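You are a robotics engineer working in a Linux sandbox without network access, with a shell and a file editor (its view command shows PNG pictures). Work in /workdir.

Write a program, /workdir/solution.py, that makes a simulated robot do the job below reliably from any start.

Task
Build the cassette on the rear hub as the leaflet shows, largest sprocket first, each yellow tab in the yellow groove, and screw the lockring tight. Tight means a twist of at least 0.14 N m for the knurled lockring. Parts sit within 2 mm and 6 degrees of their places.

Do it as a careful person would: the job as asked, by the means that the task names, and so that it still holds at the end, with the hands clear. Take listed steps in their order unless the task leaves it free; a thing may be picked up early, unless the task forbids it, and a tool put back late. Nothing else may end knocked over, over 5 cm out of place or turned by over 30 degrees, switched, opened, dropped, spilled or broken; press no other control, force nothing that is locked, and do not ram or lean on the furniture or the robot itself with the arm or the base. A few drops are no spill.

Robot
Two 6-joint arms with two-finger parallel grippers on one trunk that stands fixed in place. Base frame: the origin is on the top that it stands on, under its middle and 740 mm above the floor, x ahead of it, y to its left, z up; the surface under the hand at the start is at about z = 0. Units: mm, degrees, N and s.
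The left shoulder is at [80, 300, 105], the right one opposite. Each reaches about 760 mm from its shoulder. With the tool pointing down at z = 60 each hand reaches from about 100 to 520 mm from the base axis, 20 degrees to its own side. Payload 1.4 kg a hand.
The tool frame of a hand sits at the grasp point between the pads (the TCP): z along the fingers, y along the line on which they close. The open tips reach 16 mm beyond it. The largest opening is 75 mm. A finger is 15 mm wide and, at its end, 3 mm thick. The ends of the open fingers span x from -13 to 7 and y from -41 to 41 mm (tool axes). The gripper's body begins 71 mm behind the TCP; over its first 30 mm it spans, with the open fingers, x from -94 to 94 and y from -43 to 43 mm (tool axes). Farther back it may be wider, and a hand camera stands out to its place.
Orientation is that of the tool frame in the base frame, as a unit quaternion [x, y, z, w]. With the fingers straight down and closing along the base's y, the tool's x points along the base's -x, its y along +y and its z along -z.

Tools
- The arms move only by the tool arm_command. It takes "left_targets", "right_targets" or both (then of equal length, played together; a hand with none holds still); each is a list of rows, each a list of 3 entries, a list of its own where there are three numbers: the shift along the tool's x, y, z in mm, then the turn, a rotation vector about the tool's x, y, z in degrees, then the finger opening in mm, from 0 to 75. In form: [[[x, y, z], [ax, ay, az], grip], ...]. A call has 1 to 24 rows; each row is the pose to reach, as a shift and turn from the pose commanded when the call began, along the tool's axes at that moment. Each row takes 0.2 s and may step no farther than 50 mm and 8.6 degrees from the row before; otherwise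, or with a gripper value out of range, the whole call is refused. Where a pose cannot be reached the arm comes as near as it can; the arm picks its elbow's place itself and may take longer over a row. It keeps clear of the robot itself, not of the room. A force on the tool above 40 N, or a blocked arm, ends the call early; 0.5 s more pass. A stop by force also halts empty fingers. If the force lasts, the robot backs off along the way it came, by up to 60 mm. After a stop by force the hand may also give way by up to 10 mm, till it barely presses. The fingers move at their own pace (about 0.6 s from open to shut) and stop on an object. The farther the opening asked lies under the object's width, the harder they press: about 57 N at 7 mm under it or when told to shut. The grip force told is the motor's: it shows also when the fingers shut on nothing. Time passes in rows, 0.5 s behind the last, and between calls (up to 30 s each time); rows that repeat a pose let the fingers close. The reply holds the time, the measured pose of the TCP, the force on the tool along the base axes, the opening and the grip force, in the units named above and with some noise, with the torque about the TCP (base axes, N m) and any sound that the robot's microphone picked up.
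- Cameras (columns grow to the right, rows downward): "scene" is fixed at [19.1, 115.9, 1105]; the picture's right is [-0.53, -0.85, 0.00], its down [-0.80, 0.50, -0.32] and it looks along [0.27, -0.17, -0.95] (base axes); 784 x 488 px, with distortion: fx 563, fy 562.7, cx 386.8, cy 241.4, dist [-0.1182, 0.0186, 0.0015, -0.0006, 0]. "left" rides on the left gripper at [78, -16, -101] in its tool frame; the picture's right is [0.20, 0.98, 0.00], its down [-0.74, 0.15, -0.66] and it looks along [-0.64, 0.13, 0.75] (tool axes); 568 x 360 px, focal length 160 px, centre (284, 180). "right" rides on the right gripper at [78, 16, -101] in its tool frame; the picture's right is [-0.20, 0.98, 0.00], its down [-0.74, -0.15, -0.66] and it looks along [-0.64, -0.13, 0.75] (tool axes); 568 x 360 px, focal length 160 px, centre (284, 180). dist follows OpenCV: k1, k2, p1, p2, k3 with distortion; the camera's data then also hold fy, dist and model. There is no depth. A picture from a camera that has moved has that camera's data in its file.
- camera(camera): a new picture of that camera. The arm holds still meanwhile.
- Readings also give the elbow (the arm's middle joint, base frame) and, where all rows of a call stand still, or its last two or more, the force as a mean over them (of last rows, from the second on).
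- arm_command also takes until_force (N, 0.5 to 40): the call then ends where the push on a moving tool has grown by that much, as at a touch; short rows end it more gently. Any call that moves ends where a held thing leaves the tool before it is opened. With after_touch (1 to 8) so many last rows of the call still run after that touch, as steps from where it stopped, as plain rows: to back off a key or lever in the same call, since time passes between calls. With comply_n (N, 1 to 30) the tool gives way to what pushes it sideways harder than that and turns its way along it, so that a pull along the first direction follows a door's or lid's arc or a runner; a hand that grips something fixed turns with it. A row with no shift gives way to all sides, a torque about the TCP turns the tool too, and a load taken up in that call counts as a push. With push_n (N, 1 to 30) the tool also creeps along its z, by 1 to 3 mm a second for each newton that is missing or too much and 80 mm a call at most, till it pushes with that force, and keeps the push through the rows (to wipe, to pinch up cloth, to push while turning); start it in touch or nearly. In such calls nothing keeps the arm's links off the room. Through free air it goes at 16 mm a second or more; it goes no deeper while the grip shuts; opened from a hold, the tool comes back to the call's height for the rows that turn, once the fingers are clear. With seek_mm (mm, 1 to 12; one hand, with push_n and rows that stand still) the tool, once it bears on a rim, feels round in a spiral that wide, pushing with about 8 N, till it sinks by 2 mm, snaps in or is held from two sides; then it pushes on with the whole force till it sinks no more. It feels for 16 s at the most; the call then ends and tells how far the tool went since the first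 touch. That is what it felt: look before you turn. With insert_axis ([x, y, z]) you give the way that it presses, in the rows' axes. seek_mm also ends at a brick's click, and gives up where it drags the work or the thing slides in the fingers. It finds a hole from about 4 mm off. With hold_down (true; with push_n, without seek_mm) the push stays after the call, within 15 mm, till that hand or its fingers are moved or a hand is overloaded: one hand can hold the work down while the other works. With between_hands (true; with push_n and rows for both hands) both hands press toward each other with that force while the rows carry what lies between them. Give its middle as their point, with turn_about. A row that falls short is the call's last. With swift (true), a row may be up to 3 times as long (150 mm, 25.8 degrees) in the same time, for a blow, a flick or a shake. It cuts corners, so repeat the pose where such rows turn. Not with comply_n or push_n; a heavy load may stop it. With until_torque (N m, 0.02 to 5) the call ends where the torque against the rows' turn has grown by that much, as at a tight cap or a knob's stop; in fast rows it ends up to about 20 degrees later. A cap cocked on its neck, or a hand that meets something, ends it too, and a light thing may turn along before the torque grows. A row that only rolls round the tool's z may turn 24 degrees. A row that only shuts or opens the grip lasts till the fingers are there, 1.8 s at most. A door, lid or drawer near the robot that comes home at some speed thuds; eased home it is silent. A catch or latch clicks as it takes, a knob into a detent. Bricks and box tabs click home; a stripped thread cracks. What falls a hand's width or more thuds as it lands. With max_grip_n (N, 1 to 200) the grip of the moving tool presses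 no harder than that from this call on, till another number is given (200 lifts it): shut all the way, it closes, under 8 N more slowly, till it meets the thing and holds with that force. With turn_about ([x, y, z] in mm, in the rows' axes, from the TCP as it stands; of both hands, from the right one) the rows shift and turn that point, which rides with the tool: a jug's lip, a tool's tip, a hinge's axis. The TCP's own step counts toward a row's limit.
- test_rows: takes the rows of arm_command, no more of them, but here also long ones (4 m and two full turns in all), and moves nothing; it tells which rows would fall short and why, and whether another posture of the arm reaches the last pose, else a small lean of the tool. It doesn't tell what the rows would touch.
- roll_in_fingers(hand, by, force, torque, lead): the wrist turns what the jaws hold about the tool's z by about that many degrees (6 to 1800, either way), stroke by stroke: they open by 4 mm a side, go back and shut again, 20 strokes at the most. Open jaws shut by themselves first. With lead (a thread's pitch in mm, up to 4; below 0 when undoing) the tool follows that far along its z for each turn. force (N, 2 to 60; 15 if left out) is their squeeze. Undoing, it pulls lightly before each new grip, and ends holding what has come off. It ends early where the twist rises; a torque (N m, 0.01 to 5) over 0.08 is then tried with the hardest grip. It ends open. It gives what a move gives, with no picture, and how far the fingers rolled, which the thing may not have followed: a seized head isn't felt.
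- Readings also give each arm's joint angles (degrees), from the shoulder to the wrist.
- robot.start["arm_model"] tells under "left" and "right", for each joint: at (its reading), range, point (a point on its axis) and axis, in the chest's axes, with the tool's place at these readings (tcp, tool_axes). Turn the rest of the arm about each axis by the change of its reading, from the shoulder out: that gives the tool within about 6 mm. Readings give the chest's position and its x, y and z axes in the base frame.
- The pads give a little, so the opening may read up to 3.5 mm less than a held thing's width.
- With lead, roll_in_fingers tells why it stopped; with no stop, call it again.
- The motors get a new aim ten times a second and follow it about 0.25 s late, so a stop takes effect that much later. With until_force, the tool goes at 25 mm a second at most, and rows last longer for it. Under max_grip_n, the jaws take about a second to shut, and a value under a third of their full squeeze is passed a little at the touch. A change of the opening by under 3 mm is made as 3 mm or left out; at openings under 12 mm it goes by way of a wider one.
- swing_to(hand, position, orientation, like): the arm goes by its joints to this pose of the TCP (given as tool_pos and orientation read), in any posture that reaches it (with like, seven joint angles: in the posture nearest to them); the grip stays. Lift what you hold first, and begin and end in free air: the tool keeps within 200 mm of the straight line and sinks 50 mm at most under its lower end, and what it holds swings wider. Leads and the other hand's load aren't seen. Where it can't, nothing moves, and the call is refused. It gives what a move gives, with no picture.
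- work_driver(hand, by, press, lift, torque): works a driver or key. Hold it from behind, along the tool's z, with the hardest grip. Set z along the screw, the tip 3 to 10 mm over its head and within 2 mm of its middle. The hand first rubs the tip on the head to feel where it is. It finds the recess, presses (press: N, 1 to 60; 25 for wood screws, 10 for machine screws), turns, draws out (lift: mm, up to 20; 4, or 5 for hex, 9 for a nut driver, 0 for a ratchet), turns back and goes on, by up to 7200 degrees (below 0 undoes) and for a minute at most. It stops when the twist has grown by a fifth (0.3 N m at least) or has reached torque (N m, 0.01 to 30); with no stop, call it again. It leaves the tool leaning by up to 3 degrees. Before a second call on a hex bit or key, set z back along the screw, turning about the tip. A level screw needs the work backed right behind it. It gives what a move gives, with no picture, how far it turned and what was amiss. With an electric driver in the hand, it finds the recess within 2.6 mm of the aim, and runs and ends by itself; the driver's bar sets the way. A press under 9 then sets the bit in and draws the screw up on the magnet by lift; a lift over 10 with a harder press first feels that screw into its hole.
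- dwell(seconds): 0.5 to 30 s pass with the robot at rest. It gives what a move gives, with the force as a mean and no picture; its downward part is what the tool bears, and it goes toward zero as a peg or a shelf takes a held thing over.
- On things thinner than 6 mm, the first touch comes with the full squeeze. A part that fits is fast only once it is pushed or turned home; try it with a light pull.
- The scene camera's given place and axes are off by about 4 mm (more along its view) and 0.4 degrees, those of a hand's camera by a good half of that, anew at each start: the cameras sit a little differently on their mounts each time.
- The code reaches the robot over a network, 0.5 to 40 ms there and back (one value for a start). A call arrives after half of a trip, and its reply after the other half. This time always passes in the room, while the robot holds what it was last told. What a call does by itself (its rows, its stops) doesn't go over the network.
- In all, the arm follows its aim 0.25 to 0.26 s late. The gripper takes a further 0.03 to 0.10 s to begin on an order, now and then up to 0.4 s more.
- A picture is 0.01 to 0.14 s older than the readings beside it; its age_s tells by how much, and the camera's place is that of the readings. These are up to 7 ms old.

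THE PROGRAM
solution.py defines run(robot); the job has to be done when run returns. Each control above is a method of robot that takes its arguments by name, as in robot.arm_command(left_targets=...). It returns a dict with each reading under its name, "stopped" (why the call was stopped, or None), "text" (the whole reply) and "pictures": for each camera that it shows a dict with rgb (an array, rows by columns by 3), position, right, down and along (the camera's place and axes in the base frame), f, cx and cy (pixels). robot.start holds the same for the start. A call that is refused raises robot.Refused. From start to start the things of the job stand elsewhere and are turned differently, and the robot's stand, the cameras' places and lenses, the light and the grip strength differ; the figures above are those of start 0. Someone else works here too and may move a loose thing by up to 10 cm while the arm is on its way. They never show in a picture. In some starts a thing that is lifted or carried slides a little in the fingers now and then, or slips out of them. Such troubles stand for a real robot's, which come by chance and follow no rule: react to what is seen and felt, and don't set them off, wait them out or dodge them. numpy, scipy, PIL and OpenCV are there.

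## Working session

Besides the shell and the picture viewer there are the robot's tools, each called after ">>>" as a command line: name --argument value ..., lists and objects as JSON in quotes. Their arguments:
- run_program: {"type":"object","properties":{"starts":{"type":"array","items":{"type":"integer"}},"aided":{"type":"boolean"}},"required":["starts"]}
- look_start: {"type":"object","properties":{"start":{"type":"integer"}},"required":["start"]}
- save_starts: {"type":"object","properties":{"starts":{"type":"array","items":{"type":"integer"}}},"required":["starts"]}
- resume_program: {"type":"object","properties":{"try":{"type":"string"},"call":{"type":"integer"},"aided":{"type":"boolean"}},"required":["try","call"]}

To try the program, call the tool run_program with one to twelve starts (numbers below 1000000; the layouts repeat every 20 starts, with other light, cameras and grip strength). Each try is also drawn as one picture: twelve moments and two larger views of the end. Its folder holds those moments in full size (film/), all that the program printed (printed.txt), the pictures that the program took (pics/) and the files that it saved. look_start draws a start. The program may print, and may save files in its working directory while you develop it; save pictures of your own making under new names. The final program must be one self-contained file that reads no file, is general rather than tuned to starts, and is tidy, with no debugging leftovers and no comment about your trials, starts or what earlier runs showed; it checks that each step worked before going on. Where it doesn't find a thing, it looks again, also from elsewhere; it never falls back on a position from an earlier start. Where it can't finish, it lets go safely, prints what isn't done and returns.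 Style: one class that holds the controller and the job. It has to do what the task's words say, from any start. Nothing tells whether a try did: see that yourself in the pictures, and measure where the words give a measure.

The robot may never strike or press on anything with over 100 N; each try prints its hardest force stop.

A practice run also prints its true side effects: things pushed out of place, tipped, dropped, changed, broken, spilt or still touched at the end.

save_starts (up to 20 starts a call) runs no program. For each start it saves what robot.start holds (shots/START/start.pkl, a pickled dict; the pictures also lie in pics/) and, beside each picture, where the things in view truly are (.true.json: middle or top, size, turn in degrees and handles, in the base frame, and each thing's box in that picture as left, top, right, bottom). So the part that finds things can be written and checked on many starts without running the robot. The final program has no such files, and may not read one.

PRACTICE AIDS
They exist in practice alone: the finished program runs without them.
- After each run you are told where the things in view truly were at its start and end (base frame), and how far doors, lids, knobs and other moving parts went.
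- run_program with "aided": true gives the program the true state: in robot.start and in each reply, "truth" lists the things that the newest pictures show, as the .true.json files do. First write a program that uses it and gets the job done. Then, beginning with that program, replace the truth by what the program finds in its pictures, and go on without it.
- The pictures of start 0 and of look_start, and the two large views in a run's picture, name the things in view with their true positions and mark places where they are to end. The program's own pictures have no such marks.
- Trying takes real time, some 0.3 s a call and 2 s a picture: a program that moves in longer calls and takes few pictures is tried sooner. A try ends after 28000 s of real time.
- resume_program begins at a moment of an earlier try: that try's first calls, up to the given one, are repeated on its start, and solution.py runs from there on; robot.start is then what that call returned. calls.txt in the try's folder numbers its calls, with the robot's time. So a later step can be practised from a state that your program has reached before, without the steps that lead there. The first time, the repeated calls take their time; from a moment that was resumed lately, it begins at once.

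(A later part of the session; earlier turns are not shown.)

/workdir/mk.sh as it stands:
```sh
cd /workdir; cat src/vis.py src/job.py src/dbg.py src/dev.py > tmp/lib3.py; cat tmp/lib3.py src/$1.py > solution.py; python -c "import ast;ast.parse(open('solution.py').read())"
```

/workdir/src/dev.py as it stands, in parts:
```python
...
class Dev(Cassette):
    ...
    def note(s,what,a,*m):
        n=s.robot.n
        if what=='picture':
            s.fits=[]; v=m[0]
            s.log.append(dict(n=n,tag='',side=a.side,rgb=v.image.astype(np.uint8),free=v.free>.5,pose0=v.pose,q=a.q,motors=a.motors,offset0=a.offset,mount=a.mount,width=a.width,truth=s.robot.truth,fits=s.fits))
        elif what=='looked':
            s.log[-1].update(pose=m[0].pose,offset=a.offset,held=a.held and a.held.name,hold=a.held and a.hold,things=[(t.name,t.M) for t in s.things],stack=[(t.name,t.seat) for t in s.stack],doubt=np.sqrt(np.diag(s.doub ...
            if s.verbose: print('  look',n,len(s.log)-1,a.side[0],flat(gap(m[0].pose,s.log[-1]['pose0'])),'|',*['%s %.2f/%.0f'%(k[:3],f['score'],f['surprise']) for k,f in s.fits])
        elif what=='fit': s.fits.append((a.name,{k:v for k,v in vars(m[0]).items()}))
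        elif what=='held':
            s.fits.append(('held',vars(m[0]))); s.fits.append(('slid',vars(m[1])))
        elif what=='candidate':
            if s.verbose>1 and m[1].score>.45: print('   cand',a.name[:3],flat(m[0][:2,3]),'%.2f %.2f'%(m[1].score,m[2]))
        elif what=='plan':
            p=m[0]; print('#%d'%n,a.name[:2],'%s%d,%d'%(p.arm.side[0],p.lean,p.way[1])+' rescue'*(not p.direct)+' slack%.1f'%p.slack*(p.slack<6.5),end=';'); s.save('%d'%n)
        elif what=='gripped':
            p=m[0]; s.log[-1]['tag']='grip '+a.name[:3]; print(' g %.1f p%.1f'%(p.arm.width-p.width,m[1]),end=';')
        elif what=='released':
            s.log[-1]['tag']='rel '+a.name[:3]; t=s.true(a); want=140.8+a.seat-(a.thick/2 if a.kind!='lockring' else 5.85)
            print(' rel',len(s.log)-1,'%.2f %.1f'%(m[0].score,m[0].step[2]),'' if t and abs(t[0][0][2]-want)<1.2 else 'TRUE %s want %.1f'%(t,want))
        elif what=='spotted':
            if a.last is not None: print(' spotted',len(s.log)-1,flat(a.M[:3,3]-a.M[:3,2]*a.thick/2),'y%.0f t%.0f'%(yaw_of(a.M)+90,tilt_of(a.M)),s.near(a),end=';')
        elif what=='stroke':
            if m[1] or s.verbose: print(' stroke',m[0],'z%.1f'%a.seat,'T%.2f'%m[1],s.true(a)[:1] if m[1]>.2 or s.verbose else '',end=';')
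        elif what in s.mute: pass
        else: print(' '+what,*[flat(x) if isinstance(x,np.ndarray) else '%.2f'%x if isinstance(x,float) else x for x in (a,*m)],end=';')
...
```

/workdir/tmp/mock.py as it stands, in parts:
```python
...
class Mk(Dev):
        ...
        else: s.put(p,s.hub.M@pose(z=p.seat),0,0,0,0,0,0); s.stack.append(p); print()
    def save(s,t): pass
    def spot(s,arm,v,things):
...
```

```bash
cd /workdir; sed -i "s/\*(p.slack<6.5)/*bool(p.slack<6.5)/" src/dev.py; sh mk.sh y14; timeout 500 python tmp/mock.py 2>&1 | cut -c1-250 | tail -30
```

```text
#8 28 l16,20; g -1.0 p1.5; level -12.3 -2.0 -1.7 -0.3 8.9; hooked -12.3 -2.0 -1.7 -0.3 8.9 0.6 p1.5; level -12.3 -2.0 -1.7 -0.3 8.9; hooked -12.3 -2.0 -1.7 -0.3 8.9 0.6 p1.5; level -12.6 -1.3 -3.1 -0.4 8.8; hooked -12.6 -1.3 -3.1 -0.4 8.8 0.6 p1.5; l
#80 28 l16,20; g -1.0 p1.2; level -12.4 -2.0 -2.0 -0.3 8.4; hooked -12.4 -2.0 -2.0 -0.3 8.4 0.6 p1.2; level -12.4 -2.1 -2.1 -0.3 8.4; hooked -12.4 -2.1 -2.1 -0.3 8.4 0.6 p1.2; level -12.8 -1.3 -3.5 -0.4 8.4; hooked -12.8 -1.3 -3.5 -0.4 8.4 0.6 p1.2; 
#151 28 l18,-100; g -1.0 p1.1; level -9.9 3.6 -0.1 0.3 8.0; hooked -9.9 3.6 -0.1 0.3 8.0 -0.4 p1.1; level -10.1 3.4 -3.6 0.7 7.7; hooked -10.1 3.4 -3.6 0.7 7.7 -0.4 p1.1; level -10.1 3.4 -3.0 0.6 7.8; hooked -10.1 3.4 -3.0 0.6 7.8 -0.4 p1.1; level -1
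#227 28 l16,20; g -1.0 p1.4; level -11.9 -1.8 -1.7 -0.3 8.7; hooked -11.9 -1.8 -1.7 -0.3 8.7 0.6 p1.4; level -11.9 -1.9 -1.7 -0.3 8.7; hooked -11.9 -1.9 -1.7 -0.3 8.7 0.6 p1.4; level -12.2 -1.3 -2.9 -0.4 8.7; hooked -12.2 -1.3 -2.9 -0.4 8.7 0.6 p1.4;
#298 28 l24,60; g -1.0 p1.1; level -12.3 -0.9 -6.8 -1.3 8.5; hooked -12.3 -0.9 -6.8 -1.3 8.5 0.7 p1.1; level -12.3 -0.9 -6.7 -1.2 8.4; hooked -12.3 -0.9 -6.7 -1.2 8.4 0.7 p1.1; level -12.3 -0.8 -6.8 -1.3 8.5; hooked -12.3 -0.8 -6.8 -1.3 8.5 0.7 p1.1;
#369 28 l18,-100; g -1.0 p1.2; level -9.9 3.5 -0.0 0.3 8.1; hooked -9.9 3.5 -0.0 0.3 8.1 -0.4 p1.2; level -10.1 3.3 -3.6 0.7 7.8; hooked -10.1 3.3 -3.6 0.7 7.8 -0.4 p1.2; level -10.1 3.4 -3.0 0.6 7.9; hooked -10.1 3.4 -3.0 0.6 7.9 -0.4 p1.2; level -1
#440 28 l16,20; g -1.0 p1.4; level -11.9 -1.8 -1.7 -0.3 8.7; hooked -11.9 -1.8 -1.7 -0.3 8.7 0.6 p1.4; level -11.9 -1.9 -1.7 -0.3 8.7; hooked -11.9 -1.9 -1.7 -0.3 8.7 0.6 p1.4; level -12.2 -1.3 -2.9 -0.4 8.7; hooked -12.2 -1.3 -2.9 -0.4 8.7 0.6 p1.4;
#511 28 l22,-20; g -1.0 p1.4; level -9.0 -3.7 -4.0 -0.6 8.6; hooked -9.0 -3.7 -4.0 -0.6 8.6 0.0 p1.4; level -9.0 -3.8 -4.0 -0.6 8.6; hooked -9.0 -3.8 -4.0 -0.6 8.6 0.0 p1.4; level -9.0 -3.8 -4.0 -0.6 8.6; hooked -9.0 -3.8 -4.0 -0.6 8.6 0.0 p1.4; leve
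#575 28 l24,60; g -1.0 p1.0; level -12.5 -1.1 -7.4 -1.4 8.5; hooked -12.5 -1.1 -7.4 -1.4 8.5 0.5 p1.0; level -12.5 -1.1 -6.8 -1.3 8.5; hooked -12.5 -1.1 -6.8 -1.3 8.5 0.5 p1.0; level -12.4 -0.9 -7.1 -1.3 8.5; hooked -12.4 -0.9 -7.1 -1.3 8.5 0.5 p1.0;
#642 28 l18,-100; g -1.0 p1.2; level -9.9 3.5 -0.0 0.3 8.1; hooked -9.9 3.5 -0.0 0.3 8.1 -0.4 p1.2; level -10.1 3.3 -3.6 0.7 7.8; hooked -10.1 3.3 -3.6 0.7 7.8 -0.4 p1.2; level -10.1 3.4 -3.0 0.6 7.9; hooked -10.1 3.4 -3.0 0.6 7.9 -0.4 p1.2; level -1
#713 28 l16,20; g -1.0 p1.4; level -11.9 -1.8 -1.7 -0.3 8.7; hooked -11.9 -1.8 -1.7 -0.3 8.7 0.6 p1.4; level -11.9 -1.9 -1.7 -0.3 8.7; hooked -11.9 -1.9 -1.7 -0.3 8.7 0.6 p1.4; level -12.2 -1.3 -2.9 -0.4 8.7; hooked -12.2 -1.3 -2.9 -0.4 8.7 0.6 p1.4;
#784 28 l22,-20; g -1.0 p1.4; level -9.0 -3.7 -4.0 -0.6 8.6; hooked -9.0 -3.7 -4.0 -0.6 8.6 0.0 p1.4; level -9.0 -3.8 -4.0 -0.6 8.6; hooked -9.0 -3.8 -4.0 -0.6 8.6 0.0 p1.4; level -9.0 -3.8 -4.0 -0.6 8.6; hooked -9.0 -3.8 -4.0 -0.6 8.6 0.0 p1.4; leve
Traceback (most recent call last):
  File "/workdir/tmp/mock.py", line 31, in <module>
    c.build(); print('DONE',c.robot.n)
    ~~~~~~~^^
  File "/workdir/tmp/lib3.py", line 1109, in build
    self.proceed()
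    ~~~~~~~~~~~~^^
  File "/workdir/tmp/lib3.py", line 1117, in proceed
    self.fit(part)
    ~~~~~~~~^^^^^^
  File "/workdir/tmp/lib3.py", line 1104, in fit
    raise Trouble(f'the {part.name} could not be fitted')
lib3.Trouble: the 28-tooth sprocket could not be fitted
```

```bash
cd /workdir; sed -i 's/^    def save(s,t): pass/    def save(s,t): pass\n    def hook(s,p,side): Dev.hook(s,p,side); return True/' tmp/mock.py; timeout 500 python tmp/mock.py 2>&1 | cut -c1-150 | tail -22
```

```text
#8 28 l16,20; g -1.0 p1.5; level -12.3 -2.0 -1.7 -0.3 8.9; hooked -12.3 -2.0 -1.7 -0.3 8.9 0.6 p1.5;
#40 sp l14,-10; g -1.0 p1.8; hooked 1.1 -0.0 -9.5 -0.0 -1.0 0.0 p1.8;
#80 26 r14,-20; g -1.0 p1.1; level -9.9 2.1 -3.9 0.8 7.7; hooked -9.9 2.1 -3.9 0.8 7.7 -1.0 p1.1;
#112 sp l14,-40; g -1.0 p1.9; hooked 1.2 0.8 -9.6 0.2 -1.0 -0.1 p1.9;
#141 24 l16,20; g -1.0 p1.4; level -12.2 -1.9 -1.6 -0.3 8.8; hooked -12.2 -1.9 -1.6 -0.3 8.8 1.0 p1.4;
#171 sp l14,-40; g -1.0 p1.8; hooked 1.1 -0.0 -9.5 -0.0 -0.9 0.0 p1.8;
#203 22 r14,-20; g -1.0 p1.4; level -10.8 3.2 1.4 0.4 8.9; hooked -10.8 3.2 1.4 0.4 8.9 -1.2 p1.4;
#235 sp r20,-10; g -1.0 p1.8; hooked 1.9 0.0 -8.6 0.0 -0.9 -0.0 p1.8;
#264 20 l16,20; g -1.0 p1.5; level -12.0 -2.1 -1.5 -0.3 8.9; hooked -12.0 -2.1 -1.5 -0.3 8.9 0.6 p1.5;
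#296 sp r14,40; g -1.0 p2.4; hooked 1.6 0.0 -9.1 0.0 -1.0 -0.0 p2.4;
#324 18 r14,60; g -1.0 p1.2; level -7.8 -1.3 -2.7 -0.3 7.6; hooked -7.8 -1.3 -2.7 -0.3 7.6 -0.1 p1.2;
#356 sp r14,30; g -1.0 p1.9; hooked 1.3 -0.0 -8.1 -0.0 -0.8 -0.0 p1.9;
#382 16 l16,-20; g -1.0 p2.0; level -7.2 -3.9 -3.8 -0.9 7.9; hooked -0.3 -3.4 -9.8 -1.0 -0.6 0.4 p2.0;
#415 sp r14,-20; g -1.0 p1.8; hooked 1.9 0.0 -8.4 0.0 -0.9 -0.0 p1.8;
#445 14 r14,30; g -1.0 p2.0; level -6.3 1.4 -2.2 0.3 7.8; hooked 0.7 1.6 -8.3 0.3 -0.8 -0.2 p2.0;
#476 12 l16,-20; g -1.0 p0.4; level -7.9 -4.3 -3.8 -1.0 6.0; hooked -0.3 -3.2 -9.7 -1.1 -0.5 0.4 p0.4;
#506 lo r14,-10; g -1.0 p-0.4;
 strokes 84 14; stroke 2268 z9.1 T0.21 []; stroke 2352 z8.9 T-0.27 ; stroke 2436 z8.7 T-0.32 ; stroke 2520 z8.5 T-0.31 ; stroke 2604 z8.3 T0.33 [];DON
```

>>> run_program --starts '[0,13,2,1,4,5,8,3,6,9,10,18]' --aided true

```text
start 0: the program ran to its end; ended at 470 s after 250 calls; force stops 0; side effects: none; picture: runs/053_start0/film.png
truly, at the start (base frame, mm): twenty eight tooth sprocket middle [425.0, 185.0, 17.0], turned -82.0 degrees; cassette spacer middle [226.0, 94.0, 17.0], turned -90.0 degrees; twenty six tooth sprocket middle [428.0, -448.0, 17.0], turned -104.0 degrees; cassette spacer middle [226.0, 19.0, 17.0], turned -90.0 degrees; twenty four tooth sprocket middle [435.0, 40.0, 17.0], turned -85.0 degrees; cassette spacer middle [226.0, -56.0, 17.0], turned -90.0 degrees; twenty two tooth sprocket middle [438.0, -310.0, 17.0], turned -73.0 degrees; cassette spacer middle [226.0, -131.0, 17.0], turned -90.0 degrees; twenty tooth sprocket middle [285.0, 200.0, 17.0], turned -99.0 degrees; cassette spacer middle [226.0, -206.0, 17.0], turned -90.0 degrees; eighteen tooth sprocket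 middle [295.0, -465.0, 17.0], turned -78.0 degrees; cassette spacer middle [226.0, -281.0, 17.0], turned -90.0 degrees; sixteen tooth sprocket middle [310.0, 85.0, 17.0], turned -96.0 degrees; cassette spacer middle [226.0, -356.0, 17.0], turned -90.0 degrees; fourteen tooth sprocket middle [320.0, -358.0, 17.0], turned -106.0 degrees; twelve tooth sprocket middle [320.0, -8.0, 18.0], turned -80.0 degrees
truly, at the end (base frame, mm): twenty eight tooth sprocket middle [425.0, 185.0, 17.0], turned -82.0 degrees; cassette spacer middle [226.0, 94.0, 17.0], turned -90.0 degrees; twenty six tooth sprocket middle [428.0, -448.0, 17.0], turned -104.0 degrees; cassette spacer middle [226.0, 19.0, 17.0], turned -90.0 degrees; twenty four tooth sprocket middle [435.0, 40.0, 17.0], turned -85.0 degrees; cassette spacer middle [226.0, -56.0, 17.0], turned -90.0 degrees; twenty two tooth sprocket middle [438.0, -310.0, 17.0], turned -73.0 degrees; cassette spacer middle [226.0, -131.0, 17.0], turned -90.0 degrees; twenty tooth sprocket middle [285.0, 200.0, 17.0], turned -99.0 degrees; cassette spacer middle [226.0, -206.0, 17.0], turned -90.0 degrees; eighteen tooth sprocket middle [295.0, -465.0, 17.0], turned -78.0 degrees; cassette spacer middle [226.0, -281.0, 17.0], turned -90.0 degrees; sixteen tooth sprocket middle [310.0, 85.0, 17.0], turned -96.0 degrees; cassette spacer middle [226.0, -356.0, 17.0], turned -90.0 degrees; fourteen tooth sprocket middle [320.0, -358.0, 17.0], turned -106.0 degrees; twelve tooth sprocket middle [320.0, -8.0, 18.0], turned -80.0 degrees
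the amount aske; stroke 2352 z8.7 T0.27 []; STOP 239 the torque grew by the amount aske; stroke 2436 z8.7 T0.39 [];DONE

start 13: the program ran to its end; ended at 441 s after 212 calls; force stops 0; side effects: none; picture: runs/053_start13/film.png
truly, at the start (base frame, mm): twenty eight tooth sprocket middle [375.0, 135.0, 17.0], turned -82.0 degrees; cassette spacer middle [176.0, 44.0, 17.0], turned -90.0 degrees; twenty six tooth sprocket middle [378.0, -498.0, 17.0], turned -104.0 degrees; cassette spacer middle [176.0, -31.0, 17.0], turned -90.0 degrees; twenty four tooth sprocket middle [385.0, -10.0, 17.0], turned -85.0 degrees; cassette spacer middle [176.0, -106.0, 17.0], turned -90.0 degrees; twenty two tooth sprocket middle [388.0, -360.0, 17.0], turned -73.0 degrees; twenty tooth sprocket middle [235.0, 150.0, 17.0], turned -99.0 degrees; eighteen tooth sprocket middle [245.0, -515.0, 17.0], turned -78.0 degrees; cassette spacer middle [176.0, -331.0, 17.0], turned -90.0 degrees; sixteen tooth sprocket middle [260.0, 35.0, 17.0], turned -96.0 degrees; cassette spacer middle [176.0, -406.0, 17.0], turned -90.0 degrees; fourteen tooth sprocket middle [270.0, -408.0, 17.0], turned -106.0 degrees; twelve tooth sprocket middle [270.0, -58.0, 18.0], turned -80.0 degrees; knurled lockring middle [241.0, -278.0, 15.0], turned -83.0 degrees; rear hub middle [300.0, -180.0, 79.0], turned -90.0 degrees
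truly, at the end (base frame, mm): twenty eight tooth sprocket middle [375.0, 135.0, 17.0], turned -82.0 degrees; cassette spacer middle [176.0, 44.0, 17.0], turned -90.0 degrees; twenty six tooth sprocket middle [378.0, -498.0, 17.0], turned -104.0 degrees; cassette spacer middle [176.0, -31.0, 17.0], turned -90.0 degrees; twenty four tooth sprocket middle [385.0, -10.0, 17.0], turned -85.0 degrees; cassette spacer middle [176.0, -106.0, 17.0], turned -90.0 degrees; twenty two tooth sprocket middle [388.0, -360.0, 17.0], turned -73.0 degrees; cassette spacer middle [176.0, -181.0, 17.0], turned -90.0 degrees; twenty tooth sprocket middle [235.0, 150.0, 17.0], turned -99.0 degrees; cassette spacer middle [176.0, -256.0, 17.0], turned -90.0 degrees; eighteen tooth sprocket middle [245.0, -515.0, 17.0], turned -78.0 degrees; cassette spacer middle [176.0, -331.0, 17.0], turned -90.0 degrees; sixteen tooth sprocket middle [260.0, 35.0, 17.0], turned -96.0 degrees; cassette spacer middle [176.0, -406.0, 17.0], turned -90.0 degrees; fourteen tooth sprocket middle [270.0, -408.0, 17.0], turned -106.0 degrees; twelve tooth sprocket middle [270.0, -57.0, 18.0], turned -80.0 degrees
2 T0.06 ; STOP 204 the torque grew by the amount aske; stroke 2184 z9.0 T0.30 [([300.0, -180.0, 144.0], -14.0, 0)];DONE

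start 2: the program ran to its end; ended at 4360 s after 4000 calls; force stops 0; side effects: cog lockring is still touched; picture: runs/053_start2/film.png
truly, at the start (base frame, mm): twenty eight tooth sprocket middle [425.0, 335.0, 17.0], turned -82.0 degrees; cassette spacer middle [226.0, 244.0, 17.0], turned -90.0 degrees; twenty six tooth sprocket middle [428.0, -298.0, 17.0], turned -104.0 degrees; cassette spacer middle [226.0, 169.0, 17.0], turned -90.0 degrees; twenty four tooth sprocket middle [435.0, 190.0, 17.0], turned -85.0 degrees; cassette spacer middle [226.0, 94.0, 17.0], turned -90.0 degrees; twenty two tooth sprocket middle [438.0, -160.0, 17.0], turned -73.0 degrees; cassette spacer middle [226.0, 19.0, 17.0], turned -90.0 degrees; twenty tooth sprocket middle [285.0, 350.0, 17.0], turned -99.0 degrees; cassette spacer middle [226.0, -56.0, 17.0], turned -90.0 degrees; eighteen tooth sprocket middle [295.0, -315.0, 17.0], turned -78.0 degrees; cassette spacer middle [226.0, -131.0, 17.0], turned -90.0 degrees; sixteen tooth sprocket middle [310.0, 235.0, 17.0], turned -96.0 degrees; cassette spacer middle [226.0, -206.0, 17.0], turned -90.0 degrees; fourteen tooth sprocket middle [320.0, -208.0, 17.0], turned -106.0 degrees; twelve tooth sprocket middle [320.0, 142.0, 18.0], turned -80.0 degrees
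truly, at the end (base frame, mm): twenty eight tooth sprocket middle [423.0, 335.0, 17.0], turned -82.0 degrees; cassette spacer middle [225.0, 243.0, 17.0], turned -90.0 degrees; twenty six tooth sprocket middle [429.0, -298.0, 17.0], turned -104.0 degrees; cassette spacer middle [225.0, 168.0, 17.0], turned -90.0 degrees; twenty four tooth sprocket middle [434.0, 190.0, 17.0], turned -85.0 degrees; cassette spacer middle [225.0, 93.0, 17.0], turned -90.0 degrees; twenty two tooth sprocket middle [438.0, -160.0, 17.0], turned -73.0 degrees; cassette spacer middle [226.0, 18.0, 17.0], turned -90.0 degrees; twenty tooth sprocket middle [283.0, 349.0, 17.0], turned -99.0 degrees; cassette spacer middle [226.0, -57.0, 17.0], turned -90.0 degrees; eighteen tooth sprocket middle [296.0, -316.0, 17.0], turned -78.0 degrees; cassette spacer middle [226.0, -132.0, 17.0], turned -90.0 degrees; sixteen tooth sprocket middle [309.0, 234.0, 17.0], turned -96.0 degrees; cassette spacer middle [226.0, -207.0, 17.0], turned -90.0 degrees; fourteen tooth sprocket middle [320.0, -209.0, 17.0], turned -106.0 degrees; twelve tooth sprocket middle [319.0, 142.0, 18.0], turned -80.0 degrees
raise RuntimeError('too many calls')
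                 ^^^^^^^^^^^^^^^^^^^^^^^^^^^^^^^^^^^^
RuntimeError: too many calls

start 1: the program ran to its end; ended at 293 s after 159 calls; force stops 0; side effects: none; picture: runs/053_start1/film.png
truly, at the start (base frame, mm): twenty eight tooth sprocket middle [425.0, 285.0, 17.0], turned -82.0 degrees; cassette spacer middle [226.0, 194.0, 17.0], turned -90.0 degrees; twenty six tooth sprocket middle [428.0, -348.0, 17.0], turned -104.0 degrees; cassette spacer middle [226.0, 119.0, 17.0], turned -90.0 degrees; twenty four tooth sprocket middle [435.0, 140.0, 17.0], turned -85.0 degrees; cassette spacer middle [226.0, 44.0, 17.0], turned -90.0 degrees; twenty two tooth sprocket middle [438.0, -210.0, 17.0], turned -73.0 degrees; cassette spacer middle [226.0, -31.0, 17.0], turned -90.0 degrees; twenty tooth sprocket middle [285.0, 300.0, 17.0], turned -99.0 degrees; cassette spacer middle [226.0, -106.0, 17.0], turned -90.0 degrees; eighteen tooth sprocket middle [295.0, -365.0, 17.0], turned -78.0 degrees; cassette spacer middle [226.0, -181.0, 17.0], turned -90.0 degrees; sixteen tooth sprocket middle [310.0, 185.0, 17.0], turned -96.0 degrees; cassette spacer middle [226.0, -256.0, 17.0], turned -90.0 degrees; fourteen tooth sprocket middle [320.0, -258.0, 17.0], turned -106.0 degrees; twelve tooth sprocket middle [320.0, 92.0, 18.0], turned -80.0 degrees
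truly, at the end (base frame, mm): twenty eight tooth sprocket middle [350.0, -35.0, 139.0], turned -74.0 degrees; cassette spacer middle [226.0, 194.0, 17.0], turned -90.0 degrees; twenty six tooth sprocket middle [428.0, -348.0, 17.0], turned -104.0 degrees; cassette spacer middle [226.0, 119.0, 17.0], turned -90.0 degrees; twenty four tooth sprocket middle [435.0, 140.0, 17.0], turned -85.0 degrees; cassette spacer middle [226.0, 44.0, 17.0], turned -90.0 degrees; twenty two tooth sprocket middle [438.0, -210.0, 17.0], turned -73.0 degrees; cassette spacer middle [226.0, -31.0, 17.0], turned -90.0 degrees; twenty tooth sprocket middle [285.0, 300.0, 17.0], turned -99.0 degrees; cassette spacer middle [226.0, -106.0, 17.0], turned -90.0 degrees; eighteen tooth sprocket middle [295.0, -365.0, 17.0], turned -78.0 degrees; cassette spacer middle [226.0, -181.0, 17.0], turned -90.0 degrees; sixteen tooth sprocket middle [310.0, 185.0, 17.0], turned -96.0 degrees; cassette spacer middle [226.0, -256.0, 17.0], turned -90.0 degrees; fourteen tooth sprocket middle [320.0, -258.0, 17.0], turned -106.0 degrees; twelve tooth sprocket middle [320.0, 93.0, 18.0], turned -80.0 degrees
.84 1.3 5.6 -0.7 -30.8 2.3 13.8;28-tooth sprocket: no grip reaches it
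TROUBLE the 28-tooth sprocket could not be fitted

start 4: the program ran to its end; ended at 404 s after 137 calls; force stops 0; side effects: none; picture: runs/053_start4/film.png
truly, at the start (base frame, mm): twenty eight tooth sprocket middle [375.0, 285.0, 17.0], turned -82.0 degrees; cassette spacer middle [176.0, 194.0, 17.0], turned -90.0 degrees; twenty six tooth sprocket middle [378.0, -348.0, 17.0], turned -104.0 degrees; cassette spacer middle [176.0, 119.0, 17.0], turned -90.0 degrees; twenty four tooth sprocket middle [385.0, 140.0, 17.0], turned -85.0 degrees; cassette spacer middle [176.0, 44.0, 17.0], turned -90.0 degrees; twenty two tooth sprocket middle [388.0, -210.0, 17.0], turned -73.0 degrees; cassette spacer middle [176.0, -31.0, 17.0], turned -90.0 degrees; twenty tooth sprocket middle [235.0, 300.0, 17.0], turned -99.0 degrees; cassette spacer middle [176.0, -106.0, 17.0], turned -90.0 degrees; eighteen tooth sprocket middle [245.0, -365.0, 17.0], turned -78.0 degrees; cassette spacer middle [176.0, -181.0, 17.0], turned -90.0 degrees; sixteen tooth sprocket middle [260.0, 185.0, 17.0], turned -96.0 degrees; cassette spacer middle [176.0, -256.0, 17.0], turned -90.0 degrees; fourteen tooth sprocket middle [270.0, -258.0, 17.0], turned -106.0 degrees; twelve tooth sprocket middle [270.0, 92.0, 18.0], turned -80.0 degrees
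truly, at the end (base frame, mm): twenty eight tooth sprocket middle [300.0, -35.0, 140.0], turned -83.0 degrees; cassette spacer middle [176.0, 194.0, 17.0], turned -90.0 degrees; twenty six tooth sprocket middle [378.0, -348.0, 17.0], turned -104.0 degrees; cassette spacer middle [176.0, 119.0, 17.0], turned -90.0 degrees; twenty four tooth sprocket middle [385.0, 140.0, 17.0], turned -85.0 degrees; cassette spacer middle [176.0, 44.0, 17.0], turned -90.0 degrees; twenty two tooth sprocket middle [388.0, -210.0, 17.0], turned -73.0 degrees; cassette spacer middle [176.0, -31.0, 17.0], turned -90.0 degrees; twenty tooth sprocket middle [235.0, 300.0, 17.0], turned -99.0 degrees; cassette spacer middle [176.0, -106.0, 17.0], turned -90.0 degrees; eighteen tooth sprocket middle [245.0, -365.0, 17.0], turned -78.0 degrees; cassette spacer middle [176.0, -181.0, 17.0], turned -90.0 degrees; cassette spacer middle [176.0, -256.0, 17.0], turned -90.0 degrees; fourteen tooth sprocket middle [270.0, -258.0, 17.0], turned -106.0 degrees; twelve tooth sprocket middle [270.0, 92.0, 18.0], turned -80.0 degrees; knurled lockring middle [239.0, -132.0, 15.0], turned 48.0 degrees
0.65 0.2 5.8 -0.9 -28.8 0.2 5.9;28-tooth sprocket: no grip reaches it
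TROUBLE the 28-tooth sprocket could not be fitted

start 5: the program ran to its end; ended at 985 s after 428 calls; force stops 0; side effects: none; picture: runs/053_start5/film.png
truly, at the start (base frame, mm): twenty eight tooth sprocket middle [425.0, 235.0, 17.0], turned -82.0 degrees; cassette spacer middle [226.0, 144.0, 17.0], turned -90.0 degrees; twenty six tooth sprocket middle [428.0, -398.0, 17.0], turned -104.0 degrees; cassette spacer middle [226.0, 69.0, 17.0], turned -90.0 degrees; twenty four tooth sprocket middle [435.0, 90.0, 17.0], turned -85.0 degrees; cassette spacer middle [226.0, -6.0, 17.0], turned -90.0 degrees; twenty two tooth sprocket middle [438.0, -260.0, 17.0], turned -73.0 degrees; cassette spacer middle [226.0, -81.0, 17.0], turned -90.0 degrees; twenty tooth sprocket middle [285.0, 250.0, 17.0], turned -99.0 degrees; cassette spacer middle [226.0, -156.0, 17.0], turned -90.0 degrees; eighteen tooth sprocket middle [295.0, -415.0, 17.0], turned -78.0 degrees; cassette spacer middle [226.0, -231.0, 17.0], turned -90.0 degrees; sixteen tooth sprocket middle [310.0, 135.0, 17.0], turned -96.0 degrees; cassette spacer middle [226.0, -306.0, 17.0], turned -90.0 degrees; fourteen tooth sprocket middle [320.0, -308.0, 17.0], turned -106.0 degrees; twelve tooth sprocket middle [320.0, 42.0, 18.0], turned -80.0 degrees
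truly, at the end (base frame, mm): twenty eight tooth sprocket middle [355.0, -78.0, 139.0], turned -86.0 degrees; cassette spacer middle [226.0, 144.0, 17.0], turned -90.0 degrees; twenty six tooth sprocket middle [428.0, -398.0, 17.0], turned -104.0 degrees; cassette spacer middle [226.0, 69.0, 17.0], turned -90.0 degrees; twenty four tooth sprocket middle [435.0, 90.0, 17.0], turned -85.0 degrees; cassette spacer middle [226.0, -6.0, 17.0], turned -90.0 degrees; twenty two tooth sprocket middle [438.0, -260.0, 17.0], turned -73.0 degrees; cassette spacer middle [226.0, -81.0, 17.0], turned -90.0 degrees; twenty tooth sprocket middle [285.0, 250.0, 17.0], turned -99.0 degrees; cassette spacer middle [226.0, -156.0, 17.0], turned -90.0 degrees; eighteen tooth sprocket middle [295.0, -415.0, 17.0], turned -78.0 degrees; cassette spacer middle [226.0, -231.0, 17.0], turned -90.0 degrees; sixteen tooth sprocket middle [310.0, 135.0, 17.0], turned -96.0 degrees; cassette spacer middle [226.0, -306.0, 17.0], turned -90.0 degrees; fourteen tooth sprocket middle [320.0, -308.0, 17.0], turned -106.0 degrees; twelve tooth sprocket middle [320.0, 42.0, 18.0], turned -80.0 degrees
;#425 28 r14,-20;28-tooth sprocket: it was not where it had been seen
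TROUBLE the 28-tooth sprocket could not be fitted

start 8: the program ran to its end; ended at 613 s after 313 calls; force stops 0; side effects: none; picture: runs/053_start8/film.png
truly, at the start (base frame, mm): twenty eight tooth sprocket middle [425.0, 185.0, 17.0], turned -82.0 degrees; cassette spacer middle [226.0, 94.0, 17.0], turned -90.0 degrees; twenty six tooth sprocket middle [428.0, -448.0, 17.0], turned -104.0 degrees; cassette spacer middle [226.0, 19.0, 17.0], turned -90.0 degrees; twenty four tooth sprocket middle [435.0, 40.0, 17.0], turned -85.0 degrees; cassette spacer middle [226.0, -56.0, 17.0], turned -90.0 degrees; twenty two tooth sprocket middle [438.0, -310.0, 17.0], turned -73.0 degrees; cassette spacer middle [226.0, -131.0, 17.0], turned -90.0 degrees; twenty tooth sprocket middle [285.0, 200.0, 17.0], turned -99.0 degrees; cassette spacer middle [226.0, -206.0, 17.0], turned -90.0 degrees; eighteen tooth sprocket middle [295.0, -465.0, 17.0], turned -78.0 degrees; cassette spacer middle [226.0, -281.0, 17.0], turned -90.0 degrees; sixteen tooth sprocket middle [310.0, 85.0, 17.0], turned -96.0 degrees; cassette spacer middle [226.0, -356.0, 17.0], turned -90.0 degrees; fourteen tooth sprocket middle [320.0, -358.0, 17.0], turned -106.0 degrees; twelve tooth sprocket middle [320.0, -8.0, 18.0], turned -80.0 degrees
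truly, at the end (base frame, mm): twenty eight tooth sprocket middle [352.0, -125.0, 138.0], turned -101.0 degrees; cassette spacer middle [225.0, 95.0, 17.0], turned -90.0 degrees; twenty six tooth sprocket middle [427.0, -448.0, 17.0], turned -104.0 degrees; cassette spacer middle [225.0, 20.0, 17.0], turned -90.0 degrees; twenty four tooth sprocket middle [434.0, 40.0, 17.0], turned -85.0 degrees; cassette spacer middle [225.0, -55.0, 17.0], turned -90.0 degrees; twenty two tooth sprocket middle [437.0, -310.0, 17.0], turned -73.0 degrees; cassette spacer middle [225.0, -130.0, 17.0], turned -90.0 degrees; cassette spacer middle [225.0, -205.0, 17.0], turned -90.0 degrees; eighteen tooth sprocket middle [294.0, -465.0, 17.0], turned -78.0 degrees; cassette spacer middle [225.0, -280.0, 17.0], turned -90.0 degrees; sixteen tooth sprocket middle [309.0, 85.0, 17.0], turned -96.0 degrees; cassette spacer middle [225.0, -355.0, 17.0], turned -90.0 degrees; fourteen tooth sprocket middle [319.0, -358.0, 17.0], turned -106.0 degrees; twelve tooth sprocket middle [319.0, -7.0, 18.0], turned -80.0 degrees; knurled lockring middle [314.0, -274.0, 15.0], turned 150.0 degrees
-3.8 -5.3 -5.4 25.7 -17.4 -15.0;28-tooth sprocket: no grip reaches it
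TROUBLE the 28-tooth sprocket could not be fitted

start 3: the program ran to its end; ended at 379 s after 285 calls; force stops 0; side effects: cog spacer is still touched; picture: runs/053_start3/film.png
truly, at the start (base frame, mm): twenty eight tooth sprocket middle [425.0, 185.0, 17.0], turned -82.0 degrees; cassette spacer middle [226.0, 94.0, 17.0], turned -90.0 degrees; twenty six tooth sprocket middle [428.0, -448.0, 17.0], turned -104.0 degrees; cassette spacer middle [226.0, 19.0, 17.0], turned -90.0 degrees; twenty four tooth sprocket middle [435.0, 40.0, 17.0], turned -85.0 degrees; cassette spacer middle [226.0, -56.0, 17.0], turned -90.0 degrees; twenty two tooth sprocket middle [438.0, -310.0, 17.0], turned -73.0 degrees; cassette spacer middle [226.0, -131.0, 17.0], turned -90.0 degrees; twenty tooth sprocket middle [285.0, 200.0, 17.0], turned -99.0 degrees; cassette spacer middle [226.0, -206.0, 17.0], turned -90.0 degrees; eighteen tooth sprocket middle [295.0, -465.0, 17.0], turned -78.0 degrees; cassette spacer middle [226.0, -281.0, 17.0], turned -90.0 degrees; sixteen tooth sprocket middle [310.0, 85.0, 17.0], turned -96.0 degrees; cassette spacer middle [226.0, -356.0, 17.0], turned -90.0 degrees; fourteen tooth sprocket middle [320.0, -358.0, 17.0], turned -106.0 degrees; twelve tooth sprocket middle [320.0, -8.0, 18.0], turned -80.0 degrees
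truly, at the end (base frame, mm): twenty eight tooth sprocket middle [425.0, 185.0, 17.0], turned -82.0 degrees; cassette spacer middle [226.0, 95.0, 17.0], turned -90.0 degrees; twenty six tooth sprocket middle [428.0, -448.0, 17.0], turned -104.0 degrees; cassette spacer middle [226.0, 20.0, 17.0], turned -90.0 degrees; twenty four tooth sprocket middle [435.0, 40.0, 17.0], turned -85.0 degrees; cassette spacer middle [218.0, -76.0, 24.0], turned -89.0 degrees; twenty two tooth sprocket middle [438.0, -310.0, 17.0], turned -73.0 degrees; cassette spacer middle [226.0, -126.0, 17.0], turned -92.0 degrees; twenty tooth sprocket middle [288.0, 203.0, 17.0], turned -118.0 degrees; cassette spacer middle [226.0, -205.0, 17.0], turned -90.0 degrees; eighteen tooth sprocket middle [295.0, -465.0, 17.0], turned -78.0 degrees; cassette spacer middle [243.0, -283.0, 14.0], turned -95.0 degrees; sixteen tooth sprocket middle [310.0, 85.0, 17.0], turned -96.0 degrees; cassette spacer middle [226.0, -355.0, 17.0], turned -90.0 degrees; fourteen tooth sprocket middle [320.0, -358.0, 17.0], turned -106.0 degrees; twelve tooth sprocket middle [320.0, -7.0, 18.0], turned -80.0 degrees
ped
 spotted 45 211.7 -85.2 14.2 y94 t12 [('221.0 -79.0 14.0', -90.0, 11)];#255 sp r20,-30; g -1.4 p1.4; RECOVERED
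DONE

start 6: the program ran to its end; ended at 895 s after 682 calls; force stops 0; side effects: cog spacer is still touched; picture: runs/053_start6/film.png
truly, at the start (base frame, mm): twenty eight tooth sprocket middle [425.0, 235.0, 17.0], turned -82.0 degrees; cassette spacer middle [226.0, 144.0, 17.0], turned -90.0 degrees; twenty six tooth sprocket middle [428.0, -398.0, 17.0], turned -104.0 degrees; cassette spacer middle [226.0, 69.0, 17.0], turned -90.0 degrees; twenty four tooth sprocket middle [435.0, 90.0, 17.0], turned -85.0 degrees; cassette spacer middle [226.0, -6.0, 17.0], turned -90.0 degrees; twenty two tooth sprocket middle [438.0, -260.0, 17.0], turned -73.0 degrees; cassette spacer middle [226.0, -81.0, 17.0], turned -90.0 degrees; twenty tooth sprocket middle [285.0, 250.0, 17.0], turned -99.0 degrees; cassette spacer middle [226.0, -156.0, 17.0], turned -90.0 degrees; eighteen tooth sprocket middle [295.0, -415.0, 17.0], turned -78.0 degrees; cassette spacer middle [226.0, -231.0, 17.0], turned -90.0 degrees; sixteen tooth sprocket middle [310.0, 135.0, 17.0], turned -96.0 degrees; cassette spacer middle [226.0, -306.0, 17.0], turned -90.0 degrees; fourteen tooth sprocket middle [320.0, -308.0, 17.0], turned -106.0 degrees; twelve tooth sprocket middle [320.0, 42.0, 18.0], turned -80.0 degrees
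truly, at the end (base frame, mm): twenty eight tooth sprocket middle [426.0, 235.0, 17.0], turned -82.0 degrees; cassette spacer middle [236.0, 150.0, 16.0], turned -84.0 degrees; twenty six tooth sprocket middle [428.0, -398.0, 17.0], turned -104.0 degrees; cassette spacer middle [70.0, 92.0, 15.0], turned -39.0 degrees; twenty four tooth sprocket middle [436.0, 90.0, 17.0], turned -85.0 degrees; cassette spacer middle [227.0, -5.0, 17.0], turned -90.0 degrees; twenty two tooth sprocket middle [438.0, -262.0, 17.0], turned -74.0 degrees; cassette spacer middle [227.0, -80.0, 17.0], turned -90.0 degrees; twenty tooth sprocket middle [286.0, 250.0, 17.0], turned -99.0 degrees; cassette spacer middle [226.0, -155.0, 17.0], turned -90.0 degrees; eighteen tooth sprocket middle [295.0, -415.0, 17.0], turned -78.0 degrees; cassette spacer middle [226.0, -230.0, 17.0], turned -90.0 degrees; sixteen tooth sprocket middle [311.0, 135.0, 17.0], turned -96.0 degrees; cassette spacer middle [226.0, -305.0, 17.0], turned -90.0 degrees; fourteen tooth sprocket middle [320.0, -308.0, 17.0], turned -106.0 degrees; twelve tooth sprocket middle [321.0, 43.0, 18.0], turned -80.0 degrees
t1 [('73.0 78.0 1.0', -37.0, 0)];#578 sp r14,30; g -2.1 p-1.3; g -1.9 p-1.1; g -1.3 p-1.4; g -1.3 p-0.7; RECOVERED
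DONE

start 9: the program ran to its end; ended at 434 s after 310 calls; force stops 0; side effects: cog is still touched; picture: runs/053_start9/film.png
truly, at the start (base frame, mm): twenty eight tooth sprocket middle [425.0, 285.0, 17.0], turned -82.0 degrees; cassette spacer middle [226.0, 194.0, 17.0], turned -90.0 degrees; twenty six tooth sprocket middle [428.0, -348.0, 17.0], turned -104.0 degrees; cassette spacer middle [226.0, 119.0, 17.0], turned -90.0 degrees; twenty four tooth sprocket middle [435.0, 140.0, 17.0], turned -85.0 degrees; cassette spacer middle [226.0, 44.0, 17.0], turned -90.0 degrees; twenty two tooth sprocket middle [438.0, -210.0, 17.0], turned -73.0 degrees; cassette spacer middle [226.0, -31.0, 17.0], turned -90.0 degrees; twenty tooth sprocket middle [285.0, 300.0, 17.0], turned -99.0 degrees; cassette spacer middle [226.0, -106.0, 17.0], turned -90.0 degrees; eighteen tooth sprocket middle [295.0, -365.0, 17.0], turned -78.0 degrees; cassette spacer middle [226.0, -181.0, 17.0], turned -90.0 degrees; sixteen tooth sprocket middle [310.0, 185.0, 17.0], turned -96.0 degrees; cassette spacer middle [226.0, -256.0, 17.0], turned -90.0 degrees; fourteen tooth sprocket middle [320.0, -258.0, 17.0], turned -106.0 degrees; twelve tooth sprocket middle [320.0, 92.0, 18.0], turned -80.0 degrees
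truly, at the end (base frame, mm): twenty eight tooth sprocket middle [425.0, 285.0, 17.0], turned -82.0 degrees; cassette spacer middle [217.0, 196.0, 14.0], turned -98.0 degrees; twenty six tooth sprocket middle [427.0, -347.0, 31.0], turned -106.0 degrees; cassette spacer middle [226.0, 119.0, 17.0], turned -90.0 degrees; twenty four tooth sprocket middle [435.0, 140.0, 17.0], turned -85.0 degrees; cassette spacer middle [226.0, 44.0, 17.0], turned -90.0 degrees; twenty two tooth sprocket middle [438.0, -210.0, 17.0], turned -73.0 degrees; cassette spacer middle [226.0, -31.0, 17.0], turned -90.0 degrees; twenty tooth sprocket middle [285.0, 300.0, 17.0], turned -99.0 degrees; cassette spacer middle [226.0, -106.0, 17.0], turned -90.0 degrees; eighteen tooth sprocket middle [295.0, -365.0, 17.0], turned -78.0 degrees; cassette spacer middle [226.0, -181.0, 17.0], turned -90.0 degrees; sixteen tooth sprocket middle [310.0, 185.0, 17.0], turned -96.0 degrees; cassette spacer middle [226.0, -256.0, 17.0], turned -90.0 degrees; fourteen tooth sprocket middle [335.0, -220.0, 15.0], turned -110.0 degrees; twelve tooth sprocket middle [320.0, 92.0, 18.0], turned -80.0 degrees
d
 spotted 64 420.2 -349.1 16.9 y252 t0 [('426.0 -345.0 17.0', -107.0, 0)];#296 26 r14,100; g -1.1 p1.4; RECOVERED
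DONE

start 10: the program ran to its end; ended at 374 s after 275 calls; force stops 0; side effects: cog is still touched; picture: runs/053_start10/film.png
truly, at the start (base frame, mm): twenty eight tooth sprocket middle [425.0, 235.0, 17.0], turned -82.0 degrees; cassette spacer middle [226.0, 144.0, 17.0], turned -90.0 degrees; twenty six tooth sprocket middle [428.0, -398.0, 17.0], turned -104.0 degrees; cassette spacer middle [226.0, 69.0, 17.0], turned -90.0 degrees; twenty four tooth sprocket middle [435.0, 90.0, 17.0], turned -85.0 degrees; cassette spacer middle [226.0, -6.0, 17.0], turned -90.0 degrees; twenty two tooth sprocket middle [438.0, -260.0, 17.0], turned -73.0 degrees; cassette spacer middle [226.0, -81.0, 17.0], turned -90.0 degrees; twenty tooth sprocket middle [285.0, 250.0, 17.0], turned -99.0 degrees; cassette spacer middle [226.0, -156.0, 17.0], turned -90.0 degrees; eighteen tooth sprocket middle [295.0, -415.0, 17.0], turned -78.0 degrees; cassette spacer middle [226.0, -231.0, 17.0], turned -90.0 degrees; sixteen tooth sprocket middle [310.0, 135.0, 17.0], turned -96.0 degrees; cassette spacer middle [226.0, -306.0, 17.0], turned -90.0 degrees; fourteen tooth sprocket middle [320.0, -308.0, 17.0], turned -106.0 degrees; twelve tooth sprocket middle [320.0, 42.0, 18.0], turned -80.0 degrees
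truly, at the end (base frame, mm): twenty eight tooth sprocket middle [425.0, 235.0, 17.0], turned -82.0 degrees; cassette spacer middle [226.0, 144.0, 17.0], turned -90.0 degrees; twenty six tooth sprocket middle [428.0, -398.0, 17.0], turned -104.0 degrees; cassette spacer middle [226.0, 69.0, 17.0], turned -90.0 degrees; twenty four tooth sprocket middle [435.0, 90.0, 17.0], turned -85.0 degrees; cassette spacer middle [226.0, -6.0, 17.0], turned -90.0 degrees; twenty two tooth sprocket middle [438.0, -260.0, 17.0], turned -73.0 degrees; cassette spacer middle [226.0, -81.0, 17.0], turned -90.0 degrees; twenty tooth sprocket middle [304.0, 234.0, 33.0], turned -94.0 degrees; cassette spacer middle [226.0, -156.0, 17.0], turned -90.0 degrees; eighteen tooth sprocket middle [296.0, -414.0, 17.0], turned -78.0 degrees; cassette spacer middle [224.0, -230.0, 17.0], turned -75.0 degrees; sixteen tooth sprocket middle [310.0, 135.0, 17.0], turned -96.0 degrees; cassette spacer middle [226.0, -306.0, 17.0], turned -90.0 degrees; fourteen tooth sprocket middle [320.0, -308.0, 17.0], turned -106.0 degrees; twelve tooth sprocket middle [318.0, 45.0, 18.0], turned -80.0 degrees
d 48 303.8 229.0 16.9 y261 t0 [('301.0 235.0 17.0', -97.0, 0)];#248 20 l24,20; g -1.2 p0.9; g -1.2 p1.1; RECOVERED
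DONE

start 18: the program ran to its end; ended at 150 s after 322 calls; force stops 0; side effects: none; picture: runs/053_start18/film.png
truly, at the start (base frame, mm): twenty eight tooth sprocket middle [375.0, 285.0, 17.0], turned -82.0 degrees; cassette spacer middle [176.0, 194.0, 17.0], turned -90.0 degrees; twenty six tooth sprocket middle [378.0, -348.0, 17.0], turned -104.0 degrees; cassette spacer middle [176.0, 119.0, 17.0], turned -90.0 degrees; twenty four tooth sprocket middle [385.0, 140.0, 17.0], turned -85.0 degrees; cassette spacer middle [176.0, 44.0, 17.0], turned -90.0 degrees; twenty two tooth sprocket middle [388.0, -210.0, 17.0], turned -73.0 degrees; cassette spacer middle [176.0, -31.0, 17.0], turned -90.0 degrees; twenty tooth sprocket middle [235.0, 300.0, 17.0], turned -99.0 degrees; cassette spacer middle [176.0, -106.0, 17.0], turned -90.0 degrees; eighteen tooth sprocket middle [245.0, -365.0, 17.0], turned -78.0 degrees; cassette spacer middle [176.0, -181.0, 17.0], turned -90.0 degrees; sixteen tooth sprocket middle [260.0, 185.0, 17.0], turned -96.0 degrees; cassette spacer middle [176.0, -256.0, 17.0], turned -90.0 degrees; fourteen tooth sprocket middle [270.0, -258.0, 17.0], turned -106.0 degrees; twelve tooth sprocket middle [270.0, 92.0, 18.0], turned -80.0 degrees
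truly, at the end (base frame, mm): twenty eight tooth sprocket middle [375.0, 285.0, 17.0], turned -82.0 degrees; cassette spacer middle [176.0, 194.0, 17.0], turned -90.0 degrees; twenty six tooth sprocket middle [378.0, -348.0, 17.0], turned -104.0 degrees; cassette spacer middle [176.0, 119.0, 17.0], turned -90.0 degrees; twenty four tooth sprocket middle [385.0, 140.0, 17.0], turned -85.0 degrees; cassette spacer middle [176.0, 44.0, 17.0], turned -90.0 degrees; twenty two tooth sprocket middle [388.0, -210.0, 17.0], turned -73.0 degrees; cassette spacer middle [176.0, -31.0, 17.0], turned -90.0 degrees; twenty tooth sprocket middle [235.0, 300.0, 17.0], turned -99.0 degrees; cassette spacer middle [176.0, -106.0, 17.0], turned -90.0 degrees; eighteen tooth sprocket middle [245.0, -365.0, 17.0], turned -78.0 degrees; cassette spacer middle [176.0, -181.0, 17.0], turned -90.0 degrees; sixteen tooth sprocket middle [260.0, 185.0, 17.0], turned -96.0 degrees; cassette spacer middle [174.0, -271.0, 15.0], turned -89.0 degrees; fourteen tooth sprocket middle [270.0, -258.0, 17.0], turned -106.0 degrees; twelve tooth sprocket middle [270.0, 92.0, 18.0], turned -80.0 degrees
269.1 13.7 y94 t15 [('174.0 -271.0 15.0', -89.0, 14)];spacer: no grip reaches it
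TROUBLE the spacer could not be fitted
```

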